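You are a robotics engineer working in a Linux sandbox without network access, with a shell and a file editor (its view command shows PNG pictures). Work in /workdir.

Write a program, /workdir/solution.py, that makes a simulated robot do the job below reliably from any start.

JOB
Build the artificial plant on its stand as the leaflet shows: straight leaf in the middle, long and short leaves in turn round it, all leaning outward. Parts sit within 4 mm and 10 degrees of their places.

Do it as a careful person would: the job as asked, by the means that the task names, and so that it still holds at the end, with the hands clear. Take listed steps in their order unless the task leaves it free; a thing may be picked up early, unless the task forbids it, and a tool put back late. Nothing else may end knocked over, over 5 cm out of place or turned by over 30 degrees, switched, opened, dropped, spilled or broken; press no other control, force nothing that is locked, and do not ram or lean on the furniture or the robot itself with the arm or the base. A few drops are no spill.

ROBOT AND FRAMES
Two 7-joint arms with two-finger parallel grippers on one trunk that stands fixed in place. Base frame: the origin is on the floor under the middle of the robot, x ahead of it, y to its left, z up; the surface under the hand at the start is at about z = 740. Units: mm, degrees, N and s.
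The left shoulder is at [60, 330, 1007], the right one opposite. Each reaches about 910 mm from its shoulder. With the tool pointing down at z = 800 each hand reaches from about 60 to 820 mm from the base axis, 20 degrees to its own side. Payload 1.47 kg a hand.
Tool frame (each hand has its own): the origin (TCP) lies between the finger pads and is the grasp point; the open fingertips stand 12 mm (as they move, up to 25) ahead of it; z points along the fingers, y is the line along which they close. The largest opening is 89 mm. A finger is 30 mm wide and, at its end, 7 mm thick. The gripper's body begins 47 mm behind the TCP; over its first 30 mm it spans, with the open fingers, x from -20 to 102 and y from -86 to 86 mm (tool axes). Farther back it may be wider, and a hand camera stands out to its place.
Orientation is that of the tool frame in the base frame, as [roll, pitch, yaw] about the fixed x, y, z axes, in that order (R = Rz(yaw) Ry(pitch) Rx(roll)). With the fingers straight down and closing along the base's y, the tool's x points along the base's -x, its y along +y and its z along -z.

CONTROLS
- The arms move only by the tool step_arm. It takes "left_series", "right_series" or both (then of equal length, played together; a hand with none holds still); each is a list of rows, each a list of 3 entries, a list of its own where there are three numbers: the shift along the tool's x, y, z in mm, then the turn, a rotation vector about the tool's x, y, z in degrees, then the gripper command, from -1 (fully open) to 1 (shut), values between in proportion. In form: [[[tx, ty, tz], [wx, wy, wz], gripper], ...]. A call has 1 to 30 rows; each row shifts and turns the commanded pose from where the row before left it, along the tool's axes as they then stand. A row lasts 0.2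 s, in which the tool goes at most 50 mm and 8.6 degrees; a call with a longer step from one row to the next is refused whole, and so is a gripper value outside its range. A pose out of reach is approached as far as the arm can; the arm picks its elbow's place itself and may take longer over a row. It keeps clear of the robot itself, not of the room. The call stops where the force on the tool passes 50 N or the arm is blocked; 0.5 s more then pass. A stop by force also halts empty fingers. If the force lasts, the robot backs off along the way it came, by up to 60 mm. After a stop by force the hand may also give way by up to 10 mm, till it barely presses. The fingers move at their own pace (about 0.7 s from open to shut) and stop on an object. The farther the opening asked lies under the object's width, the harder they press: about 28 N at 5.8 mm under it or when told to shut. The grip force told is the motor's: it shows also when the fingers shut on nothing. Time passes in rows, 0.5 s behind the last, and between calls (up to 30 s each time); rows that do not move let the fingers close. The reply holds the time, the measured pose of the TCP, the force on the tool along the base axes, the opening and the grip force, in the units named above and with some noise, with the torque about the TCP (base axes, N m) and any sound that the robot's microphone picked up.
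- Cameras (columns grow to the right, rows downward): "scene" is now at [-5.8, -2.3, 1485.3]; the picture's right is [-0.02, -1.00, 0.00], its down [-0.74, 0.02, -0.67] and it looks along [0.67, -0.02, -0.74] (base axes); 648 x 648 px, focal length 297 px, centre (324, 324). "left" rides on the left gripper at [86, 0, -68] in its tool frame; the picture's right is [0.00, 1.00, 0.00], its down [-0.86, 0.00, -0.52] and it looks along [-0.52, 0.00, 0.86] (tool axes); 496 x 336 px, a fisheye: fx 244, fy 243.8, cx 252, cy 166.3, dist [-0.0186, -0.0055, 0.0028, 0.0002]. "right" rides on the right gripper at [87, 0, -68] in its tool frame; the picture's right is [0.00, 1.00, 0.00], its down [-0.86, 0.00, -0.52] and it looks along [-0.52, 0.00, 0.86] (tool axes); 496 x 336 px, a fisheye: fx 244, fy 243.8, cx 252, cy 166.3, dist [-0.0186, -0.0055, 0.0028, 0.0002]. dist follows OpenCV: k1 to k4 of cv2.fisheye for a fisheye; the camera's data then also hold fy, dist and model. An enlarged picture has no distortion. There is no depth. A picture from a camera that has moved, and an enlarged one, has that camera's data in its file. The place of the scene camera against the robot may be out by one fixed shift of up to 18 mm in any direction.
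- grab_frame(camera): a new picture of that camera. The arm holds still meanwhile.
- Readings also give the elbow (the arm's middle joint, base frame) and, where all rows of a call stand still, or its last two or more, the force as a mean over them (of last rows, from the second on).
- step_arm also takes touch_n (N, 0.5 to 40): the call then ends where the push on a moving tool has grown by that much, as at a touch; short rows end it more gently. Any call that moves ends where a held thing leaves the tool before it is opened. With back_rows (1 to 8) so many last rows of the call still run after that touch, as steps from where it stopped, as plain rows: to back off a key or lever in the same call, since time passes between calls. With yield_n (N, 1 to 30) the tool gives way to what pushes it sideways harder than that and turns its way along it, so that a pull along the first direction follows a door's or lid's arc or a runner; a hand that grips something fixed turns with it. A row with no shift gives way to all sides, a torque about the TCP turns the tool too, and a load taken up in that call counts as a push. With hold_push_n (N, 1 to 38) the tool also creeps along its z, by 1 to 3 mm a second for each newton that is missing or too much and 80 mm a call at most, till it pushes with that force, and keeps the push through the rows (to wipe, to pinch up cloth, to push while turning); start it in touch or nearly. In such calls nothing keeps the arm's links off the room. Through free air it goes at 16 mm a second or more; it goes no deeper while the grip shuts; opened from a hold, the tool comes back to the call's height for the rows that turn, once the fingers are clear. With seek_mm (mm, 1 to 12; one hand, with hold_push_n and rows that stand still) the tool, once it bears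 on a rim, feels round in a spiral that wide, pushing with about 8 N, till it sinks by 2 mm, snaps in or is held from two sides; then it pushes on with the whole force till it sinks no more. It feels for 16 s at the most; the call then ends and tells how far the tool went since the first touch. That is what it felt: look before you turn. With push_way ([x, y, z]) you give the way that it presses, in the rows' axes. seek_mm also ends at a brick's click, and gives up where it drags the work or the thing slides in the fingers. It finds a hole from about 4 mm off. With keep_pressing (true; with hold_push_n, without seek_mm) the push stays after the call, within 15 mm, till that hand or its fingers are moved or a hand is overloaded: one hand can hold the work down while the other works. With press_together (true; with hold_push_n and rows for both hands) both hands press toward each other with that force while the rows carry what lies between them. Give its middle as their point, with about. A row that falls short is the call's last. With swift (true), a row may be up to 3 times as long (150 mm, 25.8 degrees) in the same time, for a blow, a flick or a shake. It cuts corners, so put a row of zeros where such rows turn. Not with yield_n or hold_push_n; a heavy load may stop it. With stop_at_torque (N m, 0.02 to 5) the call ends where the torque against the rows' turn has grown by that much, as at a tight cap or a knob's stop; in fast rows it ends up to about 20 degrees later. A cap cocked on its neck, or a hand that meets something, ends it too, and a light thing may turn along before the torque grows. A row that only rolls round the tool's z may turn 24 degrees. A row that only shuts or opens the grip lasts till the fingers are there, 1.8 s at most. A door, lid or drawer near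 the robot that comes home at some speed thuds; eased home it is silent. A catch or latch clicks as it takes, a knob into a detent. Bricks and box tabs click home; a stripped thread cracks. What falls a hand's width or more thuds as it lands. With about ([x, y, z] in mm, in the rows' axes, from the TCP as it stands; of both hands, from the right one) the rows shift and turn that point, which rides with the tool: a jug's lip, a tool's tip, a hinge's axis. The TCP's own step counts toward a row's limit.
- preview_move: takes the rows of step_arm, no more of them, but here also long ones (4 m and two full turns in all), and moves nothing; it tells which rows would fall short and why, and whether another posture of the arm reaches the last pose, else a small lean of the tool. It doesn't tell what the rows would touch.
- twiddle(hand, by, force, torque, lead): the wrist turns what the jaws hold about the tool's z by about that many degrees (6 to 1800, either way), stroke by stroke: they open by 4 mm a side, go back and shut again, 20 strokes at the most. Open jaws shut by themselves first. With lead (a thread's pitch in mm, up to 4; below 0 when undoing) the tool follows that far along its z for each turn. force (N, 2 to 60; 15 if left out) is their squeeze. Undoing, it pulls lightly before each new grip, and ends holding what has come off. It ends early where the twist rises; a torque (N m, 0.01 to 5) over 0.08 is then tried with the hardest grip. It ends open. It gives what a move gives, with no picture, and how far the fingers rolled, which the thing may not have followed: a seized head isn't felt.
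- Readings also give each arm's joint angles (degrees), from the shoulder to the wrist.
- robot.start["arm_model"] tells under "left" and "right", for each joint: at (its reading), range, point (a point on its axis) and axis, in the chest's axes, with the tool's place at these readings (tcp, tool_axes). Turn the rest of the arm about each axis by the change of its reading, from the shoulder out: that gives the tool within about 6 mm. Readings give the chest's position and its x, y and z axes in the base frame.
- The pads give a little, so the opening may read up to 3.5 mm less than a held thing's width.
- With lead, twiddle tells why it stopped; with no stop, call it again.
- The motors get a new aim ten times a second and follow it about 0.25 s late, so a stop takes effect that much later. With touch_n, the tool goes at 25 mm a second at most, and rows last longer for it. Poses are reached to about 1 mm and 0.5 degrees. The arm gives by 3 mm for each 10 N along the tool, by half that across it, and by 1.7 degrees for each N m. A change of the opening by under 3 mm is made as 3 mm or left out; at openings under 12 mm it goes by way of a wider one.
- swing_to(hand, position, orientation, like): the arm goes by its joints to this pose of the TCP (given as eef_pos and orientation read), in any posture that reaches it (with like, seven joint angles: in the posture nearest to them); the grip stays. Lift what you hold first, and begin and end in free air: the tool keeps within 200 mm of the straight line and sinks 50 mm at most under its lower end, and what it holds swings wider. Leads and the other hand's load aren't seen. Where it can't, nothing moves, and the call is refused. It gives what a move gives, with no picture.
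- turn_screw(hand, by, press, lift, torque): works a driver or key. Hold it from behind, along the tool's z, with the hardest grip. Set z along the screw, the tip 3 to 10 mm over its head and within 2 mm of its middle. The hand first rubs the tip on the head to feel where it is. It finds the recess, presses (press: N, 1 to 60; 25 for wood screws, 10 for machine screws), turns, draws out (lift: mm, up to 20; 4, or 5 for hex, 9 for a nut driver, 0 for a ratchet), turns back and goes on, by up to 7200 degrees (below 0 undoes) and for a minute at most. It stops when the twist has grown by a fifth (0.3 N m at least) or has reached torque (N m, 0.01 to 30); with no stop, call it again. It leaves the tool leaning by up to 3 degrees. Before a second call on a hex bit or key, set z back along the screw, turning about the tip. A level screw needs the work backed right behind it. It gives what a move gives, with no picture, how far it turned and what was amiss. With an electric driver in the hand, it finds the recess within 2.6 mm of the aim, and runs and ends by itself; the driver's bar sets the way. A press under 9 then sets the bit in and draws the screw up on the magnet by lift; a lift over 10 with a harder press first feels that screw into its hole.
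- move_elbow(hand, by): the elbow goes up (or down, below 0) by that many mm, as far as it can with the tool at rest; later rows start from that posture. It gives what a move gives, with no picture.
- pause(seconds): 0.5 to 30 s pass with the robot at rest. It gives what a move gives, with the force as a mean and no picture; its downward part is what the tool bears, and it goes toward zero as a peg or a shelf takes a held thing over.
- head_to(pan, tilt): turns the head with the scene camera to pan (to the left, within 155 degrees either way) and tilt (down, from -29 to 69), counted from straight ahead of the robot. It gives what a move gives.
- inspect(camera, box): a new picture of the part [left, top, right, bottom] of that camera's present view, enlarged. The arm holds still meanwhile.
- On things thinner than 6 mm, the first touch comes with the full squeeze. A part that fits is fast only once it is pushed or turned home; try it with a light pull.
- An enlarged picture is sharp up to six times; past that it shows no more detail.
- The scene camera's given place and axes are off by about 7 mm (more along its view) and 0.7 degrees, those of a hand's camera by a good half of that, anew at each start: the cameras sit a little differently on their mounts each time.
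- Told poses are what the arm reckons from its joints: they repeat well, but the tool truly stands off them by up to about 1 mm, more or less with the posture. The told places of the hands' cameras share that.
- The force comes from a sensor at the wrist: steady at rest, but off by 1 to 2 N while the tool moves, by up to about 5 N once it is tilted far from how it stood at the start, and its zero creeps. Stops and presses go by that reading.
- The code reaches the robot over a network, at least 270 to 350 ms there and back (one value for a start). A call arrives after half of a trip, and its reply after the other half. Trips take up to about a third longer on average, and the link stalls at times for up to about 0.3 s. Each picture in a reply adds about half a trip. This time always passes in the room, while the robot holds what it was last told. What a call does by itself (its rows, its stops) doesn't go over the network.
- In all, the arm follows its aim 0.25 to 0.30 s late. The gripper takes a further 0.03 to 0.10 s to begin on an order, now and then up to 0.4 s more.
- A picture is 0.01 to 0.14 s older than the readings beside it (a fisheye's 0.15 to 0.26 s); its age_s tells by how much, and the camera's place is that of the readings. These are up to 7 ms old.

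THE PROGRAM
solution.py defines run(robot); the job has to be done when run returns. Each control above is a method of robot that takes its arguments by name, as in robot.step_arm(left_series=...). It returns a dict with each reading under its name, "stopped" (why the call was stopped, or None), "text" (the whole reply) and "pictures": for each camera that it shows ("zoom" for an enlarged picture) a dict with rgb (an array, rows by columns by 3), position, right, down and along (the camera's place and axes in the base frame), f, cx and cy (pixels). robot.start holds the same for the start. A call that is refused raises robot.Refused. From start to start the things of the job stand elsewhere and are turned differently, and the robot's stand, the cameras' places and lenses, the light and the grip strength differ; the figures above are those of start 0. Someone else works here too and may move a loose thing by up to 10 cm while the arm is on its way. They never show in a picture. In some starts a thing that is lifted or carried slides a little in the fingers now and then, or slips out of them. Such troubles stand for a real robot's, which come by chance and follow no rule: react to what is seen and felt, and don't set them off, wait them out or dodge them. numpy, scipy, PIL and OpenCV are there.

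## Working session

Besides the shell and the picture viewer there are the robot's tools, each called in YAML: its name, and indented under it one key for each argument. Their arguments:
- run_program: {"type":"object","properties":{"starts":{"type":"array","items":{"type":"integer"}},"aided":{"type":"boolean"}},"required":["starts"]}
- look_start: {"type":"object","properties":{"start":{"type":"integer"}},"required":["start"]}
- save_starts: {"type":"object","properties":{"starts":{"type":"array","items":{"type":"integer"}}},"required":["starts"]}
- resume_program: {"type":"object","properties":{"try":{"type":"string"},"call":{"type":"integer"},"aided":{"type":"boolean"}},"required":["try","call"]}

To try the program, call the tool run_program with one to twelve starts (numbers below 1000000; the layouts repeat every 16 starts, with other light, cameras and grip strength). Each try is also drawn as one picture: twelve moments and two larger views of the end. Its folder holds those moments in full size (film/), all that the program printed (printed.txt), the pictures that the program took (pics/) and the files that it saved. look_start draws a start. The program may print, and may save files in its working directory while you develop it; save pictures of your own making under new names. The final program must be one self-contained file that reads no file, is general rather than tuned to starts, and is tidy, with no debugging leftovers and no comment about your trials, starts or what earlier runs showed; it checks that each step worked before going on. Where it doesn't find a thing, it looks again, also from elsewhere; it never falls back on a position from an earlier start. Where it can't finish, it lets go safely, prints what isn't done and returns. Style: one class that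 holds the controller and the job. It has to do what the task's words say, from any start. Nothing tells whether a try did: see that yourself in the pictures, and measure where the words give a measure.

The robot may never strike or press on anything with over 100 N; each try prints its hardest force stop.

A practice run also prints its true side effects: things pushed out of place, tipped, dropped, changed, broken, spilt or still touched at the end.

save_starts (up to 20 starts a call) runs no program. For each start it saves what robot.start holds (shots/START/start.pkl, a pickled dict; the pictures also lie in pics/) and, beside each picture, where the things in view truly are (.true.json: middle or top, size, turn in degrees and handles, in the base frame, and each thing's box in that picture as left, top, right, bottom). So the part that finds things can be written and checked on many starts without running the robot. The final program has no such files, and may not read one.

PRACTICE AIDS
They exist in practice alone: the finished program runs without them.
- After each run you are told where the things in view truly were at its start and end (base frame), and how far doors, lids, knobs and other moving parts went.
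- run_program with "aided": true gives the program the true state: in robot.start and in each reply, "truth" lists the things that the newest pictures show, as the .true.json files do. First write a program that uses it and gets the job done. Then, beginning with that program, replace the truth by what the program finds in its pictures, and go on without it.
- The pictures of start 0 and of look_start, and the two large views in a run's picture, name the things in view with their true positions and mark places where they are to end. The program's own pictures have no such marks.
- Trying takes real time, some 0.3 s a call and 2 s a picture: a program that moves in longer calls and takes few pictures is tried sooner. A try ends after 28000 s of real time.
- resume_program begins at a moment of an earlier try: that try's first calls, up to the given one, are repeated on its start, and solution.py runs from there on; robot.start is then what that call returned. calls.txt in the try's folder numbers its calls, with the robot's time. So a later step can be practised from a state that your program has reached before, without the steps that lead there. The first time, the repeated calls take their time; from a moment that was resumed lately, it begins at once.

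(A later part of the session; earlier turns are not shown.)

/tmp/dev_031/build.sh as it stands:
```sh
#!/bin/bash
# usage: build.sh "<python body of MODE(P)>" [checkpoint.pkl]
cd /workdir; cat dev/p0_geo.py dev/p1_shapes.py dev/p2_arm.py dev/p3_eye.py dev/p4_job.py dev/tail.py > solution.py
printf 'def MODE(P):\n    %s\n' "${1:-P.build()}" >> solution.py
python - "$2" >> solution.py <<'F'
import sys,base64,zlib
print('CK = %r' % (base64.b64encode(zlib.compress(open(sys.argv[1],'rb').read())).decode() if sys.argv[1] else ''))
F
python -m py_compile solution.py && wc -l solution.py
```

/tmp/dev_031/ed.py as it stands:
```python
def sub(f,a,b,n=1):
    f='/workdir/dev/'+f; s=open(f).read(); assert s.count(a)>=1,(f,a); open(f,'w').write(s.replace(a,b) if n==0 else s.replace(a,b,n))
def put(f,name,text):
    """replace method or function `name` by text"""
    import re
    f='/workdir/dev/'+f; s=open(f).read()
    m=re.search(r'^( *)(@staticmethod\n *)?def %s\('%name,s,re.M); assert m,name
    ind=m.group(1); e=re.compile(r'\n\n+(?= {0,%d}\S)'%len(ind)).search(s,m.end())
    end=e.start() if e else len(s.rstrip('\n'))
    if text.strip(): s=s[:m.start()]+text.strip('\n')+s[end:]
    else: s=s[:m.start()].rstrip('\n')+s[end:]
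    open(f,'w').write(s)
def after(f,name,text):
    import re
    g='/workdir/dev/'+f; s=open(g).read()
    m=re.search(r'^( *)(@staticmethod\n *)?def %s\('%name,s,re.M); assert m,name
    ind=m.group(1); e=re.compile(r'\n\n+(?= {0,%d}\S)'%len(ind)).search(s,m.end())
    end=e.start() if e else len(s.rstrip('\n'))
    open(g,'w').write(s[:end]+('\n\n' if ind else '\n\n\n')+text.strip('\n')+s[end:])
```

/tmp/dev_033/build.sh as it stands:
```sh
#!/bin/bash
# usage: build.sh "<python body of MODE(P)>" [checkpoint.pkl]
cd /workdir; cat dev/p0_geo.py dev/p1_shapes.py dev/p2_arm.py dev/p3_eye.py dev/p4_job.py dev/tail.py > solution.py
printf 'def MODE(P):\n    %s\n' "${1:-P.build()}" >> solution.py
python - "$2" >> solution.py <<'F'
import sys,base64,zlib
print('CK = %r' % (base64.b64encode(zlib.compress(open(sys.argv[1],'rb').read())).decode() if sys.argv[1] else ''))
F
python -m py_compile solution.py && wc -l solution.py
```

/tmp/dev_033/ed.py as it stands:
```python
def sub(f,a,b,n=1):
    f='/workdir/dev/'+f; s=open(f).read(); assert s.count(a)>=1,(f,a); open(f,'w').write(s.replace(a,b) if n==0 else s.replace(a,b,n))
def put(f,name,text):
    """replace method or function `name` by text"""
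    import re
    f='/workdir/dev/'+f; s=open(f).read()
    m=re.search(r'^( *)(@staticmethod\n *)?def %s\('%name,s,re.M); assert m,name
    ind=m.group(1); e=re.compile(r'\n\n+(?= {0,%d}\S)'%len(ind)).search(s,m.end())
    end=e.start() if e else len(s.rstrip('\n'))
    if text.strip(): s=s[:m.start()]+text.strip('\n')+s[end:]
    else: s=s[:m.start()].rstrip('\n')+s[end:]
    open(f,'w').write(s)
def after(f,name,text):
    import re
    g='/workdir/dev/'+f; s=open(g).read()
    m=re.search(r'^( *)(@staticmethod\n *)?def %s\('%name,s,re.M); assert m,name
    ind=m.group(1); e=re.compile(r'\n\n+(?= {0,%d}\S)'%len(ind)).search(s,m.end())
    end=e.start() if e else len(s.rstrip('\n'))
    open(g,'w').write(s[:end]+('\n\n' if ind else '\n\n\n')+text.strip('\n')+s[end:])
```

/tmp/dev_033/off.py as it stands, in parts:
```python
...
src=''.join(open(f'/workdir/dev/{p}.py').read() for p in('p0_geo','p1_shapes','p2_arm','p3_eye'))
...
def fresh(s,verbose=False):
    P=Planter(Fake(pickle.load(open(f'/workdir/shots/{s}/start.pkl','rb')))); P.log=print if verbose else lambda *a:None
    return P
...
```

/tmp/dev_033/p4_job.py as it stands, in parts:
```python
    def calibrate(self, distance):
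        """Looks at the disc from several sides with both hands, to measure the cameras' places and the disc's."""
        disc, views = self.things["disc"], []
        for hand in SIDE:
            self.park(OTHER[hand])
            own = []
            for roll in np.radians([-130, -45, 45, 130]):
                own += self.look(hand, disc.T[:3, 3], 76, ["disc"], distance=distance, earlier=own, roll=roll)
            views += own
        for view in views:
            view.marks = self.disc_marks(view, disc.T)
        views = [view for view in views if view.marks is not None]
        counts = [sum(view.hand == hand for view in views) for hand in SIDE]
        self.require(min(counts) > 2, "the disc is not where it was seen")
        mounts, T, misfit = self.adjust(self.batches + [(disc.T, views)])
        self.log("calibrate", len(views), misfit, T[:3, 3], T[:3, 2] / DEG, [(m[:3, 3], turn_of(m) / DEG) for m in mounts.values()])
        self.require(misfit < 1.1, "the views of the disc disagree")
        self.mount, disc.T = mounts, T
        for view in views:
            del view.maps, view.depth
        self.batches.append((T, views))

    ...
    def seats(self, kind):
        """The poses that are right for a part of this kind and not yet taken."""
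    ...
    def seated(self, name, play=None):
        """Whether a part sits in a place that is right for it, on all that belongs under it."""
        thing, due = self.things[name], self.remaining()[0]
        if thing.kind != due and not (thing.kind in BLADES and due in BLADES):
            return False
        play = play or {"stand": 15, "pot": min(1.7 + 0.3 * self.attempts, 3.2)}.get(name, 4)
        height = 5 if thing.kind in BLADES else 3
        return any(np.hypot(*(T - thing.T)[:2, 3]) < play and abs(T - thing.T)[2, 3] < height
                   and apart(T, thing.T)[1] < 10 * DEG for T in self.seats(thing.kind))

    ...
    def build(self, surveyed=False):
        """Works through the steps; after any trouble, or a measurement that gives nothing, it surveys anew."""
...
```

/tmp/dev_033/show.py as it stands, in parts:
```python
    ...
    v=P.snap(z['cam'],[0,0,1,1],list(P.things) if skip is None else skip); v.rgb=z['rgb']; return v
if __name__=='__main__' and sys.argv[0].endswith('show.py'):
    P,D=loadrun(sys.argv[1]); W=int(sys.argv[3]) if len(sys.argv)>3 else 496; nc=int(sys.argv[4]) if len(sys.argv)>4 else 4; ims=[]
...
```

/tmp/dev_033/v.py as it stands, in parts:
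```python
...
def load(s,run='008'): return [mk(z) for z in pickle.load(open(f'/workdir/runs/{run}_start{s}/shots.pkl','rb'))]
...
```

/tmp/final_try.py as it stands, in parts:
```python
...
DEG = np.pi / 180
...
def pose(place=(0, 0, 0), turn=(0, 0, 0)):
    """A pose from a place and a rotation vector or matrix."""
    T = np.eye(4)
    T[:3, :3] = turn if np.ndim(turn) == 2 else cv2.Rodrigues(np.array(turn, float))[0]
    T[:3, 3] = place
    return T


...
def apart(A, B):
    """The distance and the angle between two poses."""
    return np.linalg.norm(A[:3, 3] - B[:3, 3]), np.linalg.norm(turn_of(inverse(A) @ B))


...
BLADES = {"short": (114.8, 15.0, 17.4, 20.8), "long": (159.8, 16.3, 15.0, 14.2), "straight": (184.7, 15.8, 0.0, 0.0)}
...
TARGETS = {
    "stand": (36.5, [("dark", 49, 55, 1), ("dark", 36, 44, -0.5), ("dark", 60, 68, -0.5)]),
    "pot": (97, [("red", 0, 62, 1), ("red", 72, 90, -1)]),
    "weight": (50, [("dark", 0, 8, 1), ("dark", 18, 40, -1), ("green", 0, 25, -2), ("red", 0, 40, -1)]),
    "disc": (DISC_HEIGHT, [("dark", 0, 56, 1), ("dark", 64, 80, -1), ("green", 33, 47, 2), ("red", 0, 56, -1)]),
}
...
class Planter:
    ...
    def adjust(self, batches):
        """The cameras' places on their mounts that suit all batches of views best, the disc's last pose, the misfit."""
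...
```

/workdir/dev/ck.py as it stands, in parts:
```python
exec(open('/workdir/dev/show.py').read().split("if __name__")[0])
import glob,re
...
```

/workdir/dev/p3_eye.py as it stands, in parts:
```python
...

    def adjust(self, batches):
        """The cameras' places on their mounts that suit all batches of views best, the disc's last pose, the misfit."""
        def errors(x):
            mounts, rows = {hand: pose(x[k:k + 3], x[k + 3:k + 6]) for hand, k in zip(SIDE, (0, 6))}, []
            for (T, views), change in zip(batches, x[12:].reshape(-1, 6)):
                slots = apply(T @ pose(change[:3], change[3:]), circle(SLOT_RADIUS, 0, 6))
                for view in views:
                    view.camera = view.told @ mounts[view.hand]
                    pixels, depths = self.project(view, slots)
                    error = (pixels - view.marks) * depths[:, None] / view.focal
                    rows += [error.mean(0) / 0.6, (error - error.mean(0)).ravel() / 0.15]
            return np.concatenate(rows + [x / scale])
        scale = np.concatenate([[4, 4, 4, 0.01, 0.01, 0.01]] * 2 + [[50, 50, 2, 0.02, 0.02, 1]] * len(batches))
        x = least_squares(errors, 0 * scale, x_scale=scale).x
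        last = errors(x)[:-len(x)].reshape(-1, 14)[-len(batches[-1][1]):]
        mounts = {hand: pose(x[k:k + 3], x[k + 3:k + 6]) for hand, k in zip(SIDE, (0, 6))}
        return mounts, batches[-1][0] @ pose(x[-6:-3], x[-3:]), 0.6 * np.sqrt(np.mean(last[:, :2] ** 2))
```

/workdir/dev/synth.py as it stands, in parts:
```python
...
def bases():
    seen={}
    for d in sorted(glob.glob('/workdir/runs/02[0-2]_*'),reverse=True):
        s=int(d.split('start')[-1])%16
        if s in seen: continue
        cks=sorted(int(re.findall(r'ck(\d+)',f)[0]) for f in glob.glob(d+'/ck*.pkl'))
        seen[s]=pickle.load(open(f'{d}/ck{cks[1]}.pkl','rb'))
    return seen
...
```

```bash
cd /workdir; dev/lg 033_start81 | grep "^== \|TROUBLE\|^refit disc\|^refit stand\|^calib\|^pot off\|^above\|^inserted\|^disc \[\[" | cut -c1-170 | awk '/advance \[disc/{f=1} f' | head -60; echo ----; dev/lg 033_start89 | grep "^== \|TROUBLE\|^calib\|^pot off" | cut -c1-220 | head -30; for s in 80 81 83 84 85 86 87 88 89 90 91 92; do echo -n "$s: "; dev/lg 033_start$s | grep "^calib\|^pot off" | awk '{printf "%s %s %s | ", $1,$2,$3}'; echo; done
```

```text
== advance [disc] @ 180
== set_aside [long leaf 2] @ 200
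TROUBLE the long leaf 2 was not brought to its place @ 202
== survey [70] @ 206
== advance [disc] @ 237
refit disc 2 0.86 [-0.3 0.2 0. ] 0.13 [ 526.6 -214.9]
refit disc 1 0.85 [-0.6 0.1 0. ] 0.03 [ 526.1 -214.8]
== stack [disc] @ 248
refit disc 3 0.65 [0.2 1.1 0.6] 0.44 [350.8 0.1]
above [-0.4 0.5 0.8]
refit disc 2 0.90 [-0.1 0.6 0.3] 6.61 [351.5 -0.8]
calibrate 8 0.37 [351.1 -1.1 868.4] [-0.1 -0. 57.3] [[[ 3.1 -1.5 2. ] [ 0.3 0.1 -0.2]] [[ 3.6 -4. 4.9] [ 0.4 -0. -0.2]]]
refit stand 3 0.38 [-0. -0.2 0. ] 0.19 [351.1 -1.5]
pot offset 0.75 [0.7 0.2]
== advance [short] @ 310
== hand_over [short leaf 1] @ 324
TROUBLE the short leaf 1 was not brought to the other hand @ 327
== survey [70] @ 331
== advance [short] @ 369
== hand_over [short leaf 1] @ 385
== insert [short leaf 1] @ 397
disc [[0.74 [-0.5 -0.4 0. ] -0.03] [0.59 [ 0.6 -0.4 0. ] 0.15]]
disc [[0.72 [-0.2 0. 0. ] 0.01] [0.61 [1.1 0.3 0. ] 0.17]]
disc [[0.73 [0.3 0.1 0. ] 0.01] [0.60 [1.3 0.2 0. ] 0.18]]
inserted 0.26
== advance [short] @ 440
TROUBLE the short leaf 2 slipped out @ 453
== survey [70] @ 457
== advance [short] @ 496
== hand_over [short leaf 2] @ 511
== insert [short leaf 2] @ 524
disc [[0.82 [0.6 0.3 0. ] -0.12] [0.78 [0. 0.2 0. ] -0.13]]
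disc [[0.82 [-0.1 0.2 0. ] 0.02] [0.78 [-0.6 -0.1 0. ] -0.01]]
inserted -0.80
== advance [short] @ 553
== push [short leaf 3] @ 558
== advance [short] @ 569
== hand_over [short leaf 3] @ 582
== insert [short leaf 3] @ 595
disc [[0.74 [ 0.5 -0.1 0. ] 0.05] [0.64 [-0.2 -0. 0. ] -0.03]]
disc [[0.75 [-0.1 0.2 0. ] -0.03] [0.62 [-0.6 0.2 0. ] -0.08]]
inserted 1.14
== advance [long] @ 619
== hand_over [long leaf 2] @ 634
== insert [long leaf 2] @ 647
disc [[0.71 [-0.8 -0.6 0. ] 0.34] [0.74 [0.4 0. 0. ] 0.30]]
disc [[0.70 [-0.1 0.1 0. ] 0.02] [0.72 [1.3 0.6 0. ] -0.03]]
inserted -1.20
== advance [long] @ 675
== hand_over [long leaf 3] @ 687
== insert [long leaf 3] @ 700
disc [[0.68 [ 0.2 -0.1 0. ] -0.06] [0.52 [1.6 0.2 0. ] -0.18]]
disc [[0.65 [ 0.1 -0.1 0. ] 0.02] [0.51 [1.6 0.1 0. ] -0.04]]
inserted -0.53
== advance [long] @ 724
== hand_over [long leaf 1] @ 740
== insert [long leaf 1] @ 753
disc [[0.67 [-0.3 0.5 0. ] -0.06] [0.62 [1.1 0.6 0. ] -0.08]]
disc [[0.63 [-0. 0.1 0. ] -0.02] [0.61 [1.3 0.2 0. ] 0.02]]
disc [[0.62 [0.1 0.2 0. ] 0.01] [0.60 [1.4 0.1 0. ] 0.05]]
----
== survey [0] @ 0
calibrate 8 1.10 [ 535.1 -115.2 765.8] [ 0.1 0.2 57.3] [[[ 1.6 -1.4 13. ] [-0. -0. -0.3]] [[ 5. -1.1 -0.6] [-0.2 0.1 0. ]]]
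TROUBLE the views of the disc disagree @ 62
== survey [70] @ 66
calibrate 8 1.10 [ 534.9 -115.6 766.4] [ 0.1 0. 57.3] [[[ 1.8 0.8 12.6] [ 0.3 0. -0.4]] [[ 3.4 -1.8 -1.4] [-0.4 0.2 -0.1]]]
TROUBLE the views of the disc disagree @ 120
== survey [70] @ 124
calibrate 8 1.03 [ 535.1 -115.5 766.2] [ 0. 0.1 57.3] [[[ 1.3 0.5 13.2] [ 0.3 0.1 -0.3]] [[ 5. -2. -1.] [-0.4 0.1 -0.1]]]
== advance [stand] @ 218
== advance [pot] @ 243
== stack [pot] @ 256
== advance [weight] @ 290
== stack [weight] @ 303
== advance [disc] @ 332
== stack [disc] @ 345
calibrate 8 0.84 [349.9 1.5 869.3] [ 0.1 -0.1 57.3] [[[ 2.6 0.5 12.9] [ 0.2 -0.1 -0.3]] [[ 5.2 -2.1 -1. ] [-0.4 0. -0.1]]]
pot offset 2.61 [-0. 2.6]
== advance [disc] @ 422
calibrate 8 0.91 [349.5 -1.1 868.8] [ 0.1 -0. 57.3] [[[ 2.7 0.1 13.2] [ 0.2 -0.1 -0.3]] [[ 5. -2.4 -0.7] [-0.4 0.1 -0. ]]]
pot offset 0.46 [-0.1 -0.4]
== advance [short] @ 453
== hand_over [short leaf 1] @ 465
== insert [short leaf 1] @ 480
== advance [short] @ 509
== hand_over [short leaf 2] @ 520
== insert [short leaf 2] @ 535
== advance [short] @ 561
== set_aside [short leaf 3] @ 573
== advance [short] @ 581
== hand_over [short leaf 3] @ 595
80: calibrate 8 0.56 | calibrate 8 0.45 | pot offset 0.69 | 
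81: calibrate 8 0.33 | calibrate 8 0.37 | pot offset 0.75 | 
83: calibrate 8 0.19 | calibrate 8 0.14 | pot offset 1.20 | 
84: calibrate 8 0.42 | calibrate 8 0.40 | pot offset 1.13 | 
85: calibrate 8 0.24 | calibrate 8 0.26 | pot offset 1.84 | 
86: calibrate 8 0.39 | calibrate 8 0.49 | pot offset 0.46 | 
87: calibrate 8 0.39 | calibrate 8 0.37 | pot offset 1.52 | 
88: calibrate 8 0.27 | calibrate 8 0.45 | pot offset 0.49 | 
89: calibrate 8 1.10 | calibrate 8 1.10 | calibrate 8 1.03 | calibrate 8 0.84 | pot offset 2.61 | calibrate 8 0.91 | pot offset 0.46 | 
90: calibrate 8 0.35 | calibrate 8 0.34 | pot offset 0.90 | 
91: calibrate 8 0.54 | calibrate 8 0.45 | pot offset 0.16 | 
92: calibrate 8 0.65 | calibrate 8 0.29 | pot offset 1.45 | 
```

```bash
cd /workdir; export OMP_NUM_THREADS=1 OPENBLAS_NUM_THREADS=1; dev/seg 033_start81 243 282 150 | grep -v "step r" | cut -c1-140; cat > /tmp/cal.py <<'F'
exec(open('/workdir/dev/show.py').read().split("if __name__")[0])
import glob,re
for d in sorted(glob.glob('/workdir/runs/033_*')):
    cks=sorted(glob.glob(d+'/ck*.pkl'),key=lambda f:int(re.findall(r'ck(\d+)',f)[0]))
    C=pickle.load(open(cks[-1],'rb')); P=fresh(0); out=[]
    for sz in (4,8):
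        exec(src[src.index('    def adjust'):src.index('\n\n',src.index('    def adjust'))].replace('[4, 4, 4,','[4, 4, %d,'%sz).replace('    def adjust','def adjust',1).replace('\n    ','\n'))
        for B in (C['batches'][:1],C['batches']):
            m,T,mis=adjust(P,B); out.append('%.2f z %.1f %.1f dz %.1f'%(mis,m['left'][2,3],m['right'][2,3],T[2,3]))
    print(d[-2:],' | '.join(out))
F
python /tmp/cal.py
```

```text
 #244 shot 81 right
refit disc 1 0.85 [-0.6 0.1 0. ] 0.03 [ 526.1 -214.8]
== stack [disc] @ 248
 #251 step l 18 [ 454.7 158.4 1059.5] [ 7 -3 -2 110 35 88 28] w 35.3 F [-0.4 0.9 -0.3] off 1.35 0.15 
 #252 shot 82 left
 #253 step l 16 [ 333.2 149. 1035.9] [ -2 -45 13 148 40 71 114] w 35.6 F [-0.4 0.7 0. ] off 0.39 0.24 
 #254 step l 4 [ 329.9 122.6 1033.3] [ 0 -44 15 148 45 70 115] w 35.3 F [-0.4 0.5 -0.1] off 0.23 0.30 
 #255 shot 83 left
refit pot 2 0.38 [ 0. -1.3 0. ] 0.00 [350.3 -2.5]
 #256 shot 84 right
refit pot 1 0.53 [1.3 1.2 0. ] 0.00 [351.7 -1.4]
 #257 shot 85 right
refit disc 3 0.65 [0.2 1.1 0.6] 0.44 [350.8 0.1]
above [-0.4 0.5 0.8]
 #273 step l 25 [ 330.3 500.1 1150.1] [ 8 -33 -26 113 -14 97 -16] w 35.3 F [0. 0.5 0.1] off 0.33 0.30 
 #274 swin l 0 [ 329.9 500.2 1150. ] [-31 -28 -1 113 0 95 -32] w 35.3 F [0.2 0.3 0.2] 
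 #276 shot 86 right
 #278 shot 87 right
refit disc 2 0.90 [-0.1 0.6 0.3] 6.61 [351.5 -0.8]
 #280 swin r 0 [ 330.3 -499.9 1150.1] [-31 -28 -1 113 0 95 -32] w 34.0 F [-0.2 -1.2 0. ] 
 #281 step l 30 [ 432.7 80.6 1030.8] [ 8 3 18 103 14 86 -118] w 35.3 F [-0.1 0.5 0.3] 
 #282 step l 4 [ 403. 18.9 1009.5] [ 12 7 22 102 15 84 -128] w 35.3 F [ 0.1 0.5 -0.2] off 1.39 0.19 
80 0.56 z -3.0 -5.6 dz 765.2 | 0.45 z -3.1 -5.6 dz 868.1 | 0.56 z -3.1 -5.7 dz 765.3 | 0.45 z -3.2 -5.6 dz 868.2
81 0.33 z 1.6 4.4 dz 765.5 | 0.37 z 2.0 4.9 dz 868.4 | 0.33 z 1.7 4.5 dz 765.4 | 0.37 z 2.1 5.0 dz 868.3
83 0.20 z -7.7 1.9 dz 764.1 | 0.14 z -8.1 1.8 dz 867.4 | 0.19 z -7.8 1.8 dz 764.2 | 0.14 z -8.1 1.7 dz 867.5
84 0.42 z 4.8 0.7 dz 764.4 | 0.40 z 4.4 0.0 dz 868.3 | 0.42 z 4.9 0.7 dz 764.4 | 0.40 z 4.4 0.1 dz 868.3
85 0.24 z 6.5 5.8 dz 765.5 | 0.26 z 6.5 6.0 dz 868.5 | 0.24 z 6.7 5.9 dz 765.4 | 0.26 z 6.6 6.0 dz 868.4
86 0.39 z 6.9 2.1 dz 765.1 | 0.49 z 6.5 1.8 dz 868.6 | 0.39 z 7.1 2.2 dz 764.9 | 0.49 z 6.5 1.9 dz 868.6
87 0.39 z -1.5 -6.7 dz 764.3 | 0.37 z -1.9 -7.0 dz 867.9 | 0.39 z -1.6 -6.9 dz 764.5 | 0.36 z -2.0 -7.1 dz 868.0
88 0.28 z 5.7 1.7 dz 765.8 | 0.45 z 5.3 1.9 dz 868.6 | 0.27 z 5.9 1.8 dz 765.7 | 0.45 z 5.4 1.9 dz 868.5
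89 1.03 z 13.1 -1.1 dz 766.3 | 0.91 z 13.2 -0.7 dz 868.8 | 1.02 z 13.3 -1.0 dz 766.1 | 0.90 z 13.3 -0.6 dz 868.8
90 0.35 z 0.6 0.3 dz 764.7 | 0.34 z 0.3 0.2 dz 868.1 | 0.35 z 0.6 0.3 dz 764.6 | 0.34 z 0.3 0.2 dz 868.1
91 0.54 z 5.5 -3.1 dz 764.8 | 0.45 z 5.6 -3.0 dz 867.8 | 0.54 z 5.5 -3.1 dz 764.8 | 0.45 z 5.7 -3.0 dz 867.8
92 0.65 z 2.5 -1.5 dz 764.8 | 0.29 z 2.8 -1.5 dz 867.7 | 0.65 z 2.6 -1.5 dz 764.8 | 0.29 z 2.8 -1.5 dz 867.7
```

```bash
cd /workdir; export OMP_NUM_THREADS=1 OPENBLAS_NUM_THREADS=1; dev/seg 033_start81 244 273 190 | grep "step r\|above\|refit" | cut -c1-170; python dev/show.py 033_start81 85,86,87 400 3
```

```text
refit disc 1 0.85 [-0.6 0.1 0. ] 0.03 [ 526.1 -214.8]
 #245 step r 7 T [ 526.2 -214.1 827.3] [ 18 14 -4 125 1 42 3] w 38.0 F [-0.4 -1. 0.1] off 0.99 0.18 
 #246 step r 14 T [ 525.8 -214.1 792.1] [ 18 18 -4 126 2 36 2] w 38.0 F [-0.2 -1. 0.1] off 1.17 0.18 
 #247 step r 1 [ 525.9 -214.1 792.4] [ 18 18 -4 126 2 36 2] w 19.3 F [-0.3 -1. 0.3] 
 #248 step r 4 [ 526.1 -214.5 837. ] [ 18 12 -4 125 1 43 3] w 19.3 F [-0.2 -1.2 -1.1] off 0.60 0.10 
 #249 step r 10 [ 427.6 -106.5 991.3] [ 27 -8 4 122 1 66 30] w 19.3 F [ 0. -1. -1.7] off 0.58 0.22 
 #250 step r 6 [350.5 -0.4 944.9] [ 35 -4 13 126 1 59 28] w 19.3 F [-0.2 -0.9 -0.9] off 0.69 0.15 
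refit pot 2 0.38 [ 0. -1.3 0. ] 0.00 [350.3 -2.5]
refit pot 1 0.53 [1.3 1.2 0. ] 0.00 [351.7 -1.4]
refit disc 3 0.65 [0.2 1.1 0.6] 0.44 [350.8 0.1]
 #258 step r 1 [351.5 -1.6 946.4] [ 35 -4 13 125 1 59 28] w 19.3 F [-0.4 -1. -1.2] off 0.78 0.24 
 #259 step r 9 T [351.1 -1.7 925. ] [ 35 -3 14 128 1 56 28] w 18.4 F [-0.4 -1.1 -1. ] off 0.34 0.24 
 #260 step r 9 T [351.3 -1.3 902.6] [ 35 -1 14 130 0 52 29] w 18.4 F [-0.2 -1.2 -1.2] off 0.60 0.28 
 #261 step r 1 T [351.3 -1.3 902.2] [ 35 -1 14 130 0 52 28] w 18.4 F [-0.2 -1. -1.1] off 0.81 0.27 
 #262 step r 1 T [351.3 -1.3 902.8] [ 35 -1 14 129 0 52 28] w 18.4 F [-0.4 -1.1 -1.2] off 0.58 0.16 
 #263 step r 1 T [351.6 -2.4 902.4] [ 35 -1 14 130 0 52 29] w 18.4 F [-0.6 -0.9 -1.2] off 0.72 0.14 
 #264 step r 1 T [351.5 -1.4 903.1] [ 35 -2 14 130 1 51 29] w 18.4 F [-0.3 -1. -1.2] off 0.62 0.47 
 #265 step r 1 T [351.5 -1.3 902.8] [ 35 -1 14 130 0 52 29] w 18.4 F [-0.3 -0.9 -1.3] off 0.62 0.25 
 #266 step r 1 T [351.5 -1.4 902.7] [ 35 -1 14 130 0 52 29] w 18.4 F [-0.3 -1. -1.3] off 0.53 0.31 
 #267 step r 1 T [351.5 -2.5 902.4] [ 35 -1 14 129 1 52 28] w 18.4 F [-0.5 -0.9 -0.9] off 0.76 0.44 
 #268 step r 1 T [351.7 -2.4 903.1] [ 35 -1 14 129 1 52 29] w 18.4 F [-0.5 -1. -1. ] off 0.76 0.35 
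 #269 step r 1 T [350.5 -1.4 902.8] [ 35 -1 14 130 0 52 29] w 18.4 F [ 0.3 -1.2 -1.2] off 0.91 0.25 
 #270 step r 14 T [350.8 -1.3 895.6] [ 35 -1 14 130 0 50 29] w 18.4 F [-0.3 -0.9 0.4] stopped in row 12 (right hand): the force on the tool changed by as much as was aske
above [-0.4 0.5 0.8]
 #271 step r 1 [350.8 -1.3 895.5] [ 35 -1 14 130 0 50 29] w 34.0 F [-0.3 -1. 0.1] 
 #272 step r 5 [350.8 -2.2 955.6] [ 34 -5 14 125 1 60 28] w 34.0 F [-0.6 -1.2 0. ] off 0.91 0.00 
```

View /tmp/s.png

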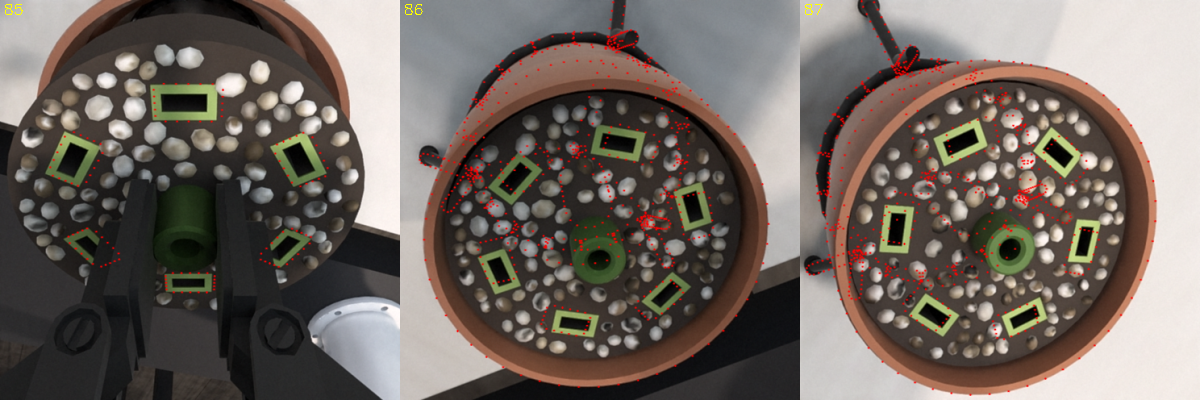

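```bash
cd /workdir; export OMP_NUM_THREADS=1 OPENBLAS_NUM_THREADS=1; python - <<'F'
exec(open('/workdir/dev/ed.py').read())
sub('p4_job.py','''        height = 5 if thing.kind in BLADES else 3
''','''        height = 5 if thing.kind in BLADES else 3
        angle = min(3.5 + self.attempts if name == "disc" else 10, 10) * DEG
''')
sub('p4_job.py','and apart(T, thing.T)[1] < 10 * DEG for T in self.seats(thing.kind))','and apart(T, thing.T)[1] < angle for T in self.seats(thing.kind))')
sub('p4_job.py','misfit < 1.1,','misfit < 1.3 + 0.3 * self.attempts,')
F
cat > /tmp/mode.txt <<'F'
a = P.advance; P.advance = lambda k: a(k) if k in TARGETS else 1 / 0
    lo, once = P.lower, [7]
    P.lower = lambda n, g, exact=False: lo(n, g @ pose(turn=(once.pop() if once and exact and n == "disc" else 0) * DEG * Z), exact)
    P.build()
F
dev/build.sh "$(cat /tmp/mode.txt)"; for s in 80 81 83 84 85 86 87 88 89 90 91 92; do echo "$s: $(dev/lg 033_start$s | grep -c '^inserted') ins, $(dev/lg 033_start$s | grep -c 'contact in') contacts; $(dev/lg 033_start$s | grep '^inserted' | awk '{printf "%s ", $2}') $(dev/lg 033_start$s | grep '^real')"; done
```

```text
1850 solution.py
80: 7 ins, 0 contacts; -0.41 -0.97 -0.44 -0.69 -0.55 -1.25 -0.17  real 1621.25 cpu 207.68 sim 2139.90 calls 867
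81: 7 ins, 0 contacts; 0.26 -0.80 1.14 -1.20 -0.53 -0.69 0.04  real 1538.16 cpu 175.25 sim 1917.70 calls 867
83: 8 ins, 0 contacts; -0.77 -0.83 -0.47 -1.19 -1.19 21.33 -0.05 -0.33  real 1632.81 cpu 206.16 sim 2097.60 calls 908
84: 7 ins, 0 contacts; -0.05 -0.02 -0.10 -0.59 0.11 -0.08 0.39  real 1385.61 cpu 128.09 sim 1735.10 calls 755
85: 7 ins, 0 contacts; -0.40 -0.38 -0.68 -0.79 -0.08 -0.93 0.82  real 1321.27 cpu 127.54 sim 1665.30 calls 679
86: 7 ins, 0 contacts; -0.22 -0.19 -0.72 -0.65 -0.71 -0.24 2.63  real 1460.07 cpu 147.97 sim 1888.50 calls 797
87: 7 ins, 0 contacts; 0.82 -0.77 -1.15 -0.33 -1.06 0.48 0.39  real 1595.92 cpu 169.94 sim 2108.20 calls 869
88: 8 ins, 0 contacts; -0.34 -0.50 -0.72 -0.68 20.26 -1.47 -0.12 0.85  real 1407.82 cpu 124.03 sim 1779.60 calls 737
89: 7 ins, 0 contacts; 0.49 -0.28 -1.28 -0.85 -0.48 -0.73 0.30  real 1686.19 cpu 166.78 sim 2272.80 calls 971
90: 7 ins, 0 contacts; -0.21 -0.19 -0.09 -0.96 0.07 -0.33 -0.36  real 1296.07 cpu 126.89 sim 1590.50 calls 669
91: 7 ins, 0 contacts; 0.39 -0.04 -0.80 -0.75 -0.44 -0.57 0.49  real 1371.94 cpu 129.75 sim 1814.00 calls 752
92: 7 ins, 0 contacts; -0.39 -0.60 -0.65 -0.86 -0.41 -0.37 -0.02  real 1321.31 cpu 131.48 sim 1653.50 calls 709
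```

run_program:
  starts: [81,89,85]

```text
start 81: the program ran to its end; ended at 855 s after 400 calls; force stops 0; side effects: none; picture: runs/034_start81/film.png
truly, at the start (base frame, mm): three-legged plant stand middle [647.0, 0.0, 774.0], turned -90.0 degrees; clay pot middle [494.0, 178.0, 789.0], turned -73.0 degrees; cement weight middle [424.0, 344.0, 766.0], turned 175.0 degrees; pebble disc middle [526.0, -216.0, 761.0], turned 160.0 degrees; long leaf middle [726.0, -113.0, 748.0], turned 81.0 degrees; short leaf middle [671.0, 345.0, 751.0], turned -34.0 degrees; long leaf middle [596.0, -226.0, 760.0], turned -60.0 degrees; short leaf middle [811.0, 281.0, 751.0], turned 172.0 degrees; long leaf middle [494.0, -324.0, 746.0], turned -113.0 degrees; short leaf middle [778.0, 85.0, 751.0], turned -166.0 degrees; straight leaf middle [743.0, -429.0, 745.0], turned -89.0 degrees
truly, at the end (base frame, mm): three-legged plant stand middle [339.0, -4.0, 774.0], turned -70.0 degrees; clay pot middle [351.0, -1.0, 830.0], turned -79.0 degrees; cement weight middle [351.0, -1.0, 813.0], turned 107.0 degrees; pebble disc middle [351.0, 0.0, 864.0], turned -130.0 degrees; long leaf middle [726.0, -113.0, 748.0], turned 81.0 degrees; short leaf middle [671.0, 345.0, 751.0], turned -34.0 degrees; long leaf middle [386.0, -522.0, 746.0], turned -67.0 degrees; short leaf middle [811.0, 281.0, 751.0], turned 172.0 degrees; long leaf middle [494.0, -324.0, 746.0], turned -113.0 degrees; short leaf middle [778.0, 85.0, 751.0], turned -166.0 degrees; straight leaf middle [743.0, -429.0, 745.0], turned -89.0 degrees
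Looking again: the fingers met something on their way to the stand.
Looking again: the fingers missed the disc.
                                                          ~~^~~
ZeroDivisionError: division by zero

start 89: the program ran to its end; ended at 738 s after 326 calls; force stops 0; side effects: none; picture: runs/034_start89/film.png
truly, at the start (base frame, mm): three-legged plant stand middle [528.0, 74.0, 774.0], turned 13.0 degrees; clay pot middle [544.0, 321.0, 789.0], turned -159.0 degrees; cement weight middle [590.0, 522.0, 766.0], turned -179.0 degrees; pebble disc middle [536.0, -115.0, 761.0], turned 2.0 degrees; long leaf middle [676.0, 77.0, 748.0], turned 164.0 degrees; short leaf middle [740.0, 523.0, 751.0], turned -74.0 degrees; long leaf middle [788.0, -126.0, 748.0], turned -11.0 degrees; short leaf middle [773.0, 335.0, 814.0], turned 90.0 degrees; long leaf middle [634.0, -266.0, 748.0], turned -144.0 degrees; short leaf middle [761.0, 123.0, 751.0], turned -47.0 degrees; straight leaf middle [654.0, -339.0, 745.0], turned -121.0 degrees; long leaf rack middle [725.0, -170.0, 754.0], turned -90.0 degrees
truly, at the end (base frame, mm): three-legged plant stand middle [356.0, -9.0, 774.0], turned 33.0 degrees; clay pot middle [349.0, 2.0, 830.0], turned -175.0 degrees; cement weight middle [348.0, 4.0, 813.0], turned 150.0 degrees; pebble disc middle [349.0, 3.0, 864.0], turned -27.0 degrees; long leaf middle [676.0, 77.0, 748.0], turned 164.0 degrees; short leaf middle [740.0, 523.0, 751.0], turned -74.0 degrees; long leaf middle [788.0, -126.0, 748.0], turned -11.0 degrees; short leaf middle [773.0, 335.0, 814.0], turned 90.0 degrees; long leaf middle [634.0, -266.0, 748.0], turned -144.0 degrees; short leaf middle [761.0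, 123.0, 751.0], turned -47.0 degrees; straight leaf middle [654.0, -339.0, 745.0], turned -121.0 degrees
Looking again: the weight is not where it was thought to be.
                                                          ~~^~~
ZeroDivisionError: division by zero

start 85: the program ran to its end; ended at 773 s after 338 calls; force stops 0; side effects: none; picture: runs/034_start85/film.png
truly, at the start (base frame, mm): three-legged plant stand middle [542.0, 65.0, 774.0], turned -161.0 degrees; clay pot middle [620.0, 240.0, 789.0], turned -90.0 degrees; cement weight middle [641.0, 380.0, 766.0], turned 157.0 degrees; pebble disc middle [482.0, -145.0, 761.0], turned -115.0 degrees; long leaf middle [714.0, -71.0, 748.0], turned 75.0 degrees; short leaf middle [408.0, 308.0, 751.0], turned -40.0 degrees; long leaf middle [796.0, -286.0, 748.0], turned 153.0 degrees; short leaf middle [775.0, 221.0, 814.0], turned 91.0 degrees; long leaf middle [681.0, -396.0, 748.0], turned 144.0 degrees; short leaf middle [755.0, 130.0, 761.0], turned 37.0 degrees; straight leaf middle [528.0, -370.0, 745.0], turned 118.0 degrees; long leaf rack middle [663.0, -231.0, 754.0], turned -94.0 degrees
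truly, at the end (base frame, mm): three-legged plant stand middle [343.0, 10.0, 774.0], turned -141.0 degrees; clay pot middle [352.0, 0.0, 830.0], turned 176.0 degrees; cement weight middle [352.0, 0.0, 813.0], turned 107.0 degrees; pebble disc middle [352.0, -1.0, 864.0], turned -141.0 degrees; long leaf middle [714.0, -71.0, 748.0], turned 75.0 degrees; short leaf middle [408.0, 308.0, 751.0], turned -40.0 degrees; long leaf middle [796.0, -286.0, 748.0], turned 153.0 degrees; short leaf middle [775.0, 221.0, 814.0], turned 91.0 degrees; long leaf middle [681.0, -396.0, 748.0], turned 144.0 degrees; short leaf middle [755.0, 130.0, 761.0], turned 37.0 degrees; straight leaf middle [528.0, -370.0, 745.0], turned 118.0 degrees
                                                          ~~^~~
ZeroDivisionError: division by zero
```

```bash
cd /workdir; dev/lg 034_start81 all | grep -B9 -A1 "TROUBLE" | cut -c1-210; dev/lg 034_start81 | grep "^==\|TROUBLE\|^pot off" | tr '\n' '|' | cut -c1-900; dev/lg 034_start89 | grep "^==\|TROUBLE\|^pot off" | tr '\n' '|' | cut -c1-900
```

```text
 #65 shot 29 left
refit stand 2 0.34 [0.5 0.2 0. ] 0.02 [659.5 0.3]
grasp stand left 0.23 top 24 [-0. 0. -1.] [30. 44.3 0. 72. -0. 63.7 30. ]
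 #66 step l 1 [646.8 63.7 954.8] [-2 29 28 88 4 55 23] w 23.6 F [-0.1 0.3 -0.2] 
 #67 step l 6 [631.5 0.3 850.6] [ 18 46 18 72 -14 65 37] w 23.6 F [0.4 0.2 0.2] off 0.11 0.30 
 #68 shot 30 left
refit stand 1 0.39 [-1.2 0.1 0. ] 0.01 [658.3 0.5]
 #69 step l 7 T [629.2 -0. 825.3] [ 17 47 20 74 -16 62 39] w 23.6 F [0.4 0.1 0.1] off 1.19 0.18 
 #70 step l 14 T [630. 0.7 800.9] [ 17 49 19 74 -17 59 39] w 23.6 F [0.1 0. 0. ] stopped in row 12 (left hand): the force on the tool changed by as much as was asked; the commanded pose now lies on the row's li
TROUBLE the fingers met something on their way to the stand @ 70
 #71 step l 4 [628.8 -0.3 852.7] [ 17 45 20 72 -15 65 38] w 23.6 F [0.2 0.1 0. ] off 2.35 0.14 
--
grasp disc right 0.45 top 38 [-0. 0. -1.] [ 13.8 10.7 0. 123.9 -0. 45.4 3.7]
 #241 step r 1 [ 572.9 -350.8 919.4] [ -41 35 29 89 24 87 -117] w 38.3 F [ 0. -1.5 0.9] 
 #242 step r 19 [ 575. -325.8 861.3] [ -8 13 9 121 -5 41 -7] w 38.3 F [-0.5 -1. 0.1] off 0.21 0.21 
 #243 step r 4 [ 525.7 -214.5 853.1] [ 0 11 14 124 -4 45 7] w 38.3 F [-0.5 -1. -0.1] off 1.27 0.02 
 #244 shot 80 right
refit disc 1 0.85 [-0.6 0.2 0. ] 0.00 [ 526.2 -215. ]
 #245 step r 7 T [ 526.1 -214.7 827.3] [ 1 14 13 125 -5 42 7] w 38.3 F [-0.2 -0.9 0.1] off 0.75 0.14 
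 #246 step r 14 T [ 526.2 -214.6 793. ] [ 1 18 13 126 -6 36 8] w 38.3 F [ 0. -1.1 0.3] off 0.35 0.10 
 #247 step r 1 [ 526. -214.7 792.8] [ 1 18 13 126 -6 36 8] w 0.0 F [-0.2 -1.2 0.2] 
TROUBLE the fingers missed the disc @ 247
 #248 step l 1 [ 332.1 497.9 1151.8] [ -1 -30 -21 112 -10 96 -20] w 35.3 F [-0.2 0.4 0.1] off 1.74 0.14 
== survey [0] @ 0|== advance [stand] @ 59|TROUBLE the fingers met something on their way to the stand @ 70|== survey [70] @ 73|== advance [stand] @ 106|== advance [pot] @ 130|== stack [pot] @ 142|== advance [weight] @ 174|== stack [weight] @ 186|== advance [disc] @ 216|== set_aside [long leaf 3] @ 229|== advance [disc] @ 236|TROUBLE the fingers missed the disc @ 247|== survey [70] @ 251|== advance [disc] @ 284|== stack [disc] @ 295|== advance [disc] @ 324|== stack [disc] @ 338|pot offset 0.80 [ 0.7 -0.4]|
== survey [0] @ 0|== advance [stand] @ 62|== advance [pot] @ 91|== stack [pot] @ 103|== advance [weight] @ 130|TROUBLE the weight is not where it was thought to be @ 135|== survey [70] @ 138|== advance [weight] @ 169|== stack [weight] @ 181|== advance [disc] @ 217|== stack [disc] @ 230|== advance [disc] @ 257|== stack [disc] @ 271|pot offset 1.16 [-0.1 1.2]|
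```

```bash
cd /workdir; export OMP_NUM_THREADS=1 OPENBLAS_NUM_THREADS=1; python dev/final.py; python -m py_compile solution.py; python -m pyflakes solution.py 2>/dev/null; grep -n "log(\|open(\|pickle\|truth\|print(\|start [0-9]\|trial\|debug" solution.py; sed -n '/    def note/,/    def follow/p;/    def travel/,/    # Pictures/p' solution.py; sed -n '/    def find_leaflet/,/    def disc_marks/p' solution.py; tail -32 solution.py; cp solution.py /tmp/final_035.py; rm -rf /tmp/dev_035; cp -r dev /tmp/dev_035
```

```text
unused cost in strokes
1739 lines, longest 120
641:        light = np.log(cv2.blur(rgb.astype(np.float32), (5, 5)) + 12).reshape(-1, 3)
648:        light = np.log(cv2.GaussianBlur(shot["rgb"].astype(np.float32), (0, 0), 0.7) + 12) - self.white[hand]
1728:                print(f"Looking again: {trouble}.")
1735:        print(f"Not done: {', '.join(self.remaining())}." if self.remaining() else "The plant is built.")
    def note(self, reply):
        self.state.update(reply)
        for thing in self.things.values():
            if thing.hand:
                thing.T = self.tool(thing.hand) @ thing.hold
        return reply["stopped"]

    def follow(self, hand, poses, stride=35.0, **options):
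    def travel(self, hand, posture, goal=None):
        """Takes the arm round everything known to this posture, and the tool to its exact pose if one is given."""
        for _ in range(2):
            corners = self.route(hand, posture)
            if corners is None:
                continue
            for corner in corners:
                poses = self.links(hand, self.sweep(self.joints(hand), corner, 6 * DEG))[0][1:]
                if not self.follow(hand, poses) and self.state["stopped"]:
                    return False
                if abs(self.joints(hand) - corner).max() > 40 * DEG or apart(self.tool(hand), poses[-1])[0] > 10:
                    if not self.swing(hand, corner):
                        break
            else:
                return goal is None or self.move(hand, goal)
        return False

    def swing(self, hand, posture):
        T = self.links(hand, posture[None])[0][0]
        angles = np.degrees([np.arctan2(T[2, 1], T[2, 2]), -np.arcsin(T[2, 0]), yaw_of(T)])
        try:
            self.note(self.robot.swing_to(hand=hand, position=T[:3, 3].tolist(), orientation=angles.tolist(),
                                          like=np.degrees(posture).tolist()))
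        except self.robot.Refused:
            return False
        self.aim[hand] = self.tool(hand)
        return not self.state["stopped"]

    def reach(self, hand, goal):
        postures, strain = self.plan(hand, goal[None, None])
        return np.isfinite(strain[0]) and self.travel(hand, postures[0, 0])

    def park(self, hand):
        parked = close(self.tool(hand), self.links(hand, self.rest[hand][None])[0][0], 20, 10)
        return parked or self.travel(hand, self.rest[hand])

    # Pictures
    def find_leaflet(self, views):
        places, found = CELLS[len(CELLS) // 2::2, ::2], []
        for angle in np.arange(-24, 25, 4) * DEG:
            T = pose(turn=angle * Z)
            layers = [self.blend(views, colour, places + np.float32(apply(T, board(across, up))))
                      for colour, across, up in PRINT]
            score = sum(cv2.blur(np.nan_to_num(layer), (2, 2)) for layer in layers)
            found.append((score.max(), shifted(T, places.reshape(-1, 3)[score.argmax()])))
        match, T = max(found, key=lambda each: each[0])
        if match > 0.35 * len(PRINT):
            self.enter("leaflet", "leaflet", T)

    def find_racks(self, views):
        wood = self.blend(views, "wood", CELLS + np.float32(RACK_HEIGHT * Z)) > 0.6
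        wood = ndimage.binary_opening(wood, iterations=2)
        labels, count = ndimage.label(ndimage.binary_closing(wood, np.ones((13, 13))) & (self.inset > 0))
        for label in range(1, count + 1):
            if (labels == label).sum() * CELL ** 2 > 3000:
                middle, size, angle = cv2.minAreaRect(CELLS[labels == label][:, :2].copy())
                rack = rack_shape(max(175 if max(size) < 200 else 230, max(size) - 8), max(60, min(size) - 8))
                T = pose([*middle, TABLE], (angle + 90 * (size[0] < size[1])) * DEG * Z)
                self.enter(f"rack {label}", "rack", self.fit(rack, T, views, [5, 3, 2, 2], FLAT)[0], rack)

    def green_space(self, views):
        """The points of space that are green in nearly every view that shows them."""
        cells, points = CELLS[self.inset > 0], []
        for height in np.arange(4, 215, 4):
            layer = (cells + np.float32(height * Z))[:len(cells) // 100 * 100].reshape(-1, 100, 3)
            points.append(layer[self.blend(views, "green", layer, 2) > 0.68])
        points = self.random.permutation(np.vstack(points).astype(float))[:30000]
        for name, thing in self.things.items():
            if thing.kind == "disc" or thing.kind == "leaflet" or thing.done:
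                points = points[cKDTree(self.cloud(name)).query(points)[0] > (6 if thing.kind == "disc" else 16)]
        return points

    def streak(self, points):
        """Which of the points lie along the best straight run of them, low ones counting most."""
        worth = np.exp((TABLE - points[:, 2]) / 40) + 0.1
        ends = points[self.random.choice(len(points), (2, 4000), p=worth / worth.sum())]
        ends = ends[:, abs(np.linalg.norm(ends[1] - ends[0], axis=1) - 90) < 60][:, :250]
        best = np.linalg.norm(points - points[0], axis=1) < 20
        for start, end in zip(*ends):
            relative = points - (start + end) / 2
            along = relative @ unit(end - start)
            near = ((relative ** 2).sum(1) - along ** 2 < 14 ** 2) & (abs(along) < 130)
            if worth @ near > worth @ best:
                runs = ndimage.label(np.histogram(along[near], 26, (-130, 130))[0])[0]
                run = runs[np.clip((along + 130) // 10, 0, 25).astype(int)]
                near &= run == np.bincount(run[near]).argmax()
                best = near if worth @ near > worth @ best else best
        return best

    def best_fit(self, guesses, views, slack=FREE, frame=None):
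        """The kind, pose and match of the guess that fits best."""
        fits = [(kind, T, 0) for kind, T in guesses]
        for spans, keep in (([12, 8, 5], 10), ([5, 4, 3, 2], 3), ([2, 1.5, 1.5, 1.5], 1)):
            fits = [(kind, *self.fit(SHAPES[kind], T, views, spans, slack, frame)) for kind, T, _ in fits]
            fits = [(kind, T, match - max(TABLE - 3 - apply(T, SHAPES[kind].cloud)[:, 2].min(), 0) / 40)
                    for kind, T, match in fits]
            fits = sorted(fits, key=lambda each: -each[2])[:keep]
        return fits[0]

    def fit_near(self, kind, T, views, slack, frame):
        """The pose and match of a part, fitted from T, or from poses round it if that is better and no view objects."""
        guesses = [(kind, moved(T, frame, change)) for change in self.random.normal(size=(12, 6)) * slack / 2.5]
        near = self.fit(SHAPES[kind], T, views, [4, 3, 2, 1.5, 1.5], slack, frame)
        far = self.best_fit(guesses, views, slack, frame)[1:]
        weakest = [min(self.fit(SHAPES[kind], found, [view], [1.5], 0 * slack)[1] for view in views)
                   for found, _ in (near, far)]
        return far if far[1] > 1.1 * near[1] and weakest[1] >= 0.6 * weakest[0] else near

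    @staticmethod
    def leaf_guesses(middle, axis, shifts):
        """Leaves of all kinds along an axis through this middle, both ways round and in several turns about it."""
        for kind in BLADES:
            chord = facing(midrib(kind, 0.42)[:3, 3], midrib(kind, 1)[:3, 3] + PEG * Z, X)
            for way, roll, shift in grid([1, -1], np.arange(0, 360, 60) * DEG, shifts):
                line = facing(middle, way * axis, np.cross(axis, Z + 0.2 * X))
                yield kind, line @ pose(shift * Z, roll * Z) @ inverse(chord)

    def enter_leaf(self, kind, T, views):
        """Notes a leaf, and gives a function that rids points of those that it accounts for in these views."""
        name = next(name for name in (f"{kind} leaf {k}" for k in (1, 2, 3)) if name not in self.things)
        self.enter(name, kind, T)
        rays = [(view.camera[:3, 3], cKDTree(unit(self.cloud(name) - view.camera[:3, 3]))) for view in views]

        def unexplained(points):
            return points[np.mean([tree.query(unit(points - eye))[0] < 0.012 for eye, tree in rays], 0) < 0.45]
        return unexplained

    def find_planted(self, views):
        """Tries the free places of the plant for the leaves that are missing."""
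        for kind in BLADES:
            if views and kind in self.missing():
                views = [self.shade(view, ()) for view in views]
                fits = [self.fit_near(kind, seat, views, STANDING, seat) for seat in self.seats(kind)]
                T, match = max(fits, key=lambda each: each[1])
                if match > 0.25:
                    self.enter_leaf(kind, T, views)

    def find_leaves(self, views, earlier):
        """Explains the green in the views by leaves: plain ones first, then others by closer looks, then the rest."""
        points = self.green_space([self.shade(view, ()) for view in views])
        for least, looks, shifts in ((0.54, 0, 1), (0.54, 2, 3), (0.45, 0, 3), (0.33, 0, 3)):
            untried = points
            for _ in range(6 if looks else 12):
                if len(untried) < 30 or not set(BLADES) & set(self.missing()):
                    break
                run = self.streak(untried)
                middle = untried[run].mean(0)
                axis = np.linalg.svd(untried[run] - middle, full_matrices=False)[2][0]
                if looks and run.sum() > 60:
                    views = views + self.look_round(middle, 130, (), STEEP, looks, 330)
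                near = self.showing([self.shade(view, ()) for view in self.showing(views, middle, 6)], middle, 5)
                guesses = list(self.leaf_guesses(middle, axis, [0, -35, 35][:shifts]))
                guesses += [(leaf.kind, leaf.T) for leaf in earlier
                            if np.linalg.norm(apply(leaf.T, 60 * Z) - middle) < 80]
                kind, T, match = self.best_fit(guesses, near) if near else (None, None, 0)
                if match > least and kind in self.missing():
                    points, untried = map(self.enter_leaf(kind, T, near), (points, untried))
                else:
                    untried = untried[~run]

    def named(self, kind):
        return [name for name, thing in self.things.items() if thing.kind == kind]

    # Calibration of the hands' cameras

    def disc_marks(self, view, T):
                    self.move(hand, shifted(self.tool(hand), (TABLE - self.cloud(name)[:, 2].min()) * Z), 3, touch_n=4)
                self.let_go(hand)
            self.park(hand)

    def build(self):
        """Works through the steps; after any trouble, or a measurement that gives nothing, it surveys anew."""
        fewest, surveyed, troubled = len(STEPS), False, False
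        while self.remaining() and self.attempts < 20:
            try:
                for count in range(0 if surveyed else 2):
                    self.survey(70 * (count > 0 or troubled))
                    if "leaflet" in self.things and not self.missing():
                        break
                surveyed, kind = True, self.remaining()[0]
                self.advance(kind)
                if kind == "disc" and self.things[kind].done:
                    self.centre_pot()
                if not self.remaining():
                    self.review()
            except (Trouble, self.robot.Refused, LookupError, ValueError) as trouble:
                print(f"Looking again: {trouble}.")
                surveyed, troubled = False, True
                self.free_hands()
            self.attempts = 0 if len(self.remaining()) < fewest else self.attempts + 1
            fewest = min(fewest, len(self.remaining()))
        for hand in SIDE:
            self.park(hand)
        print(f"Not done: {', '.join(self.remaining())}." if self.remaining() else "The plant is built.")


def run(robot):
    Planter(robot).build()
```

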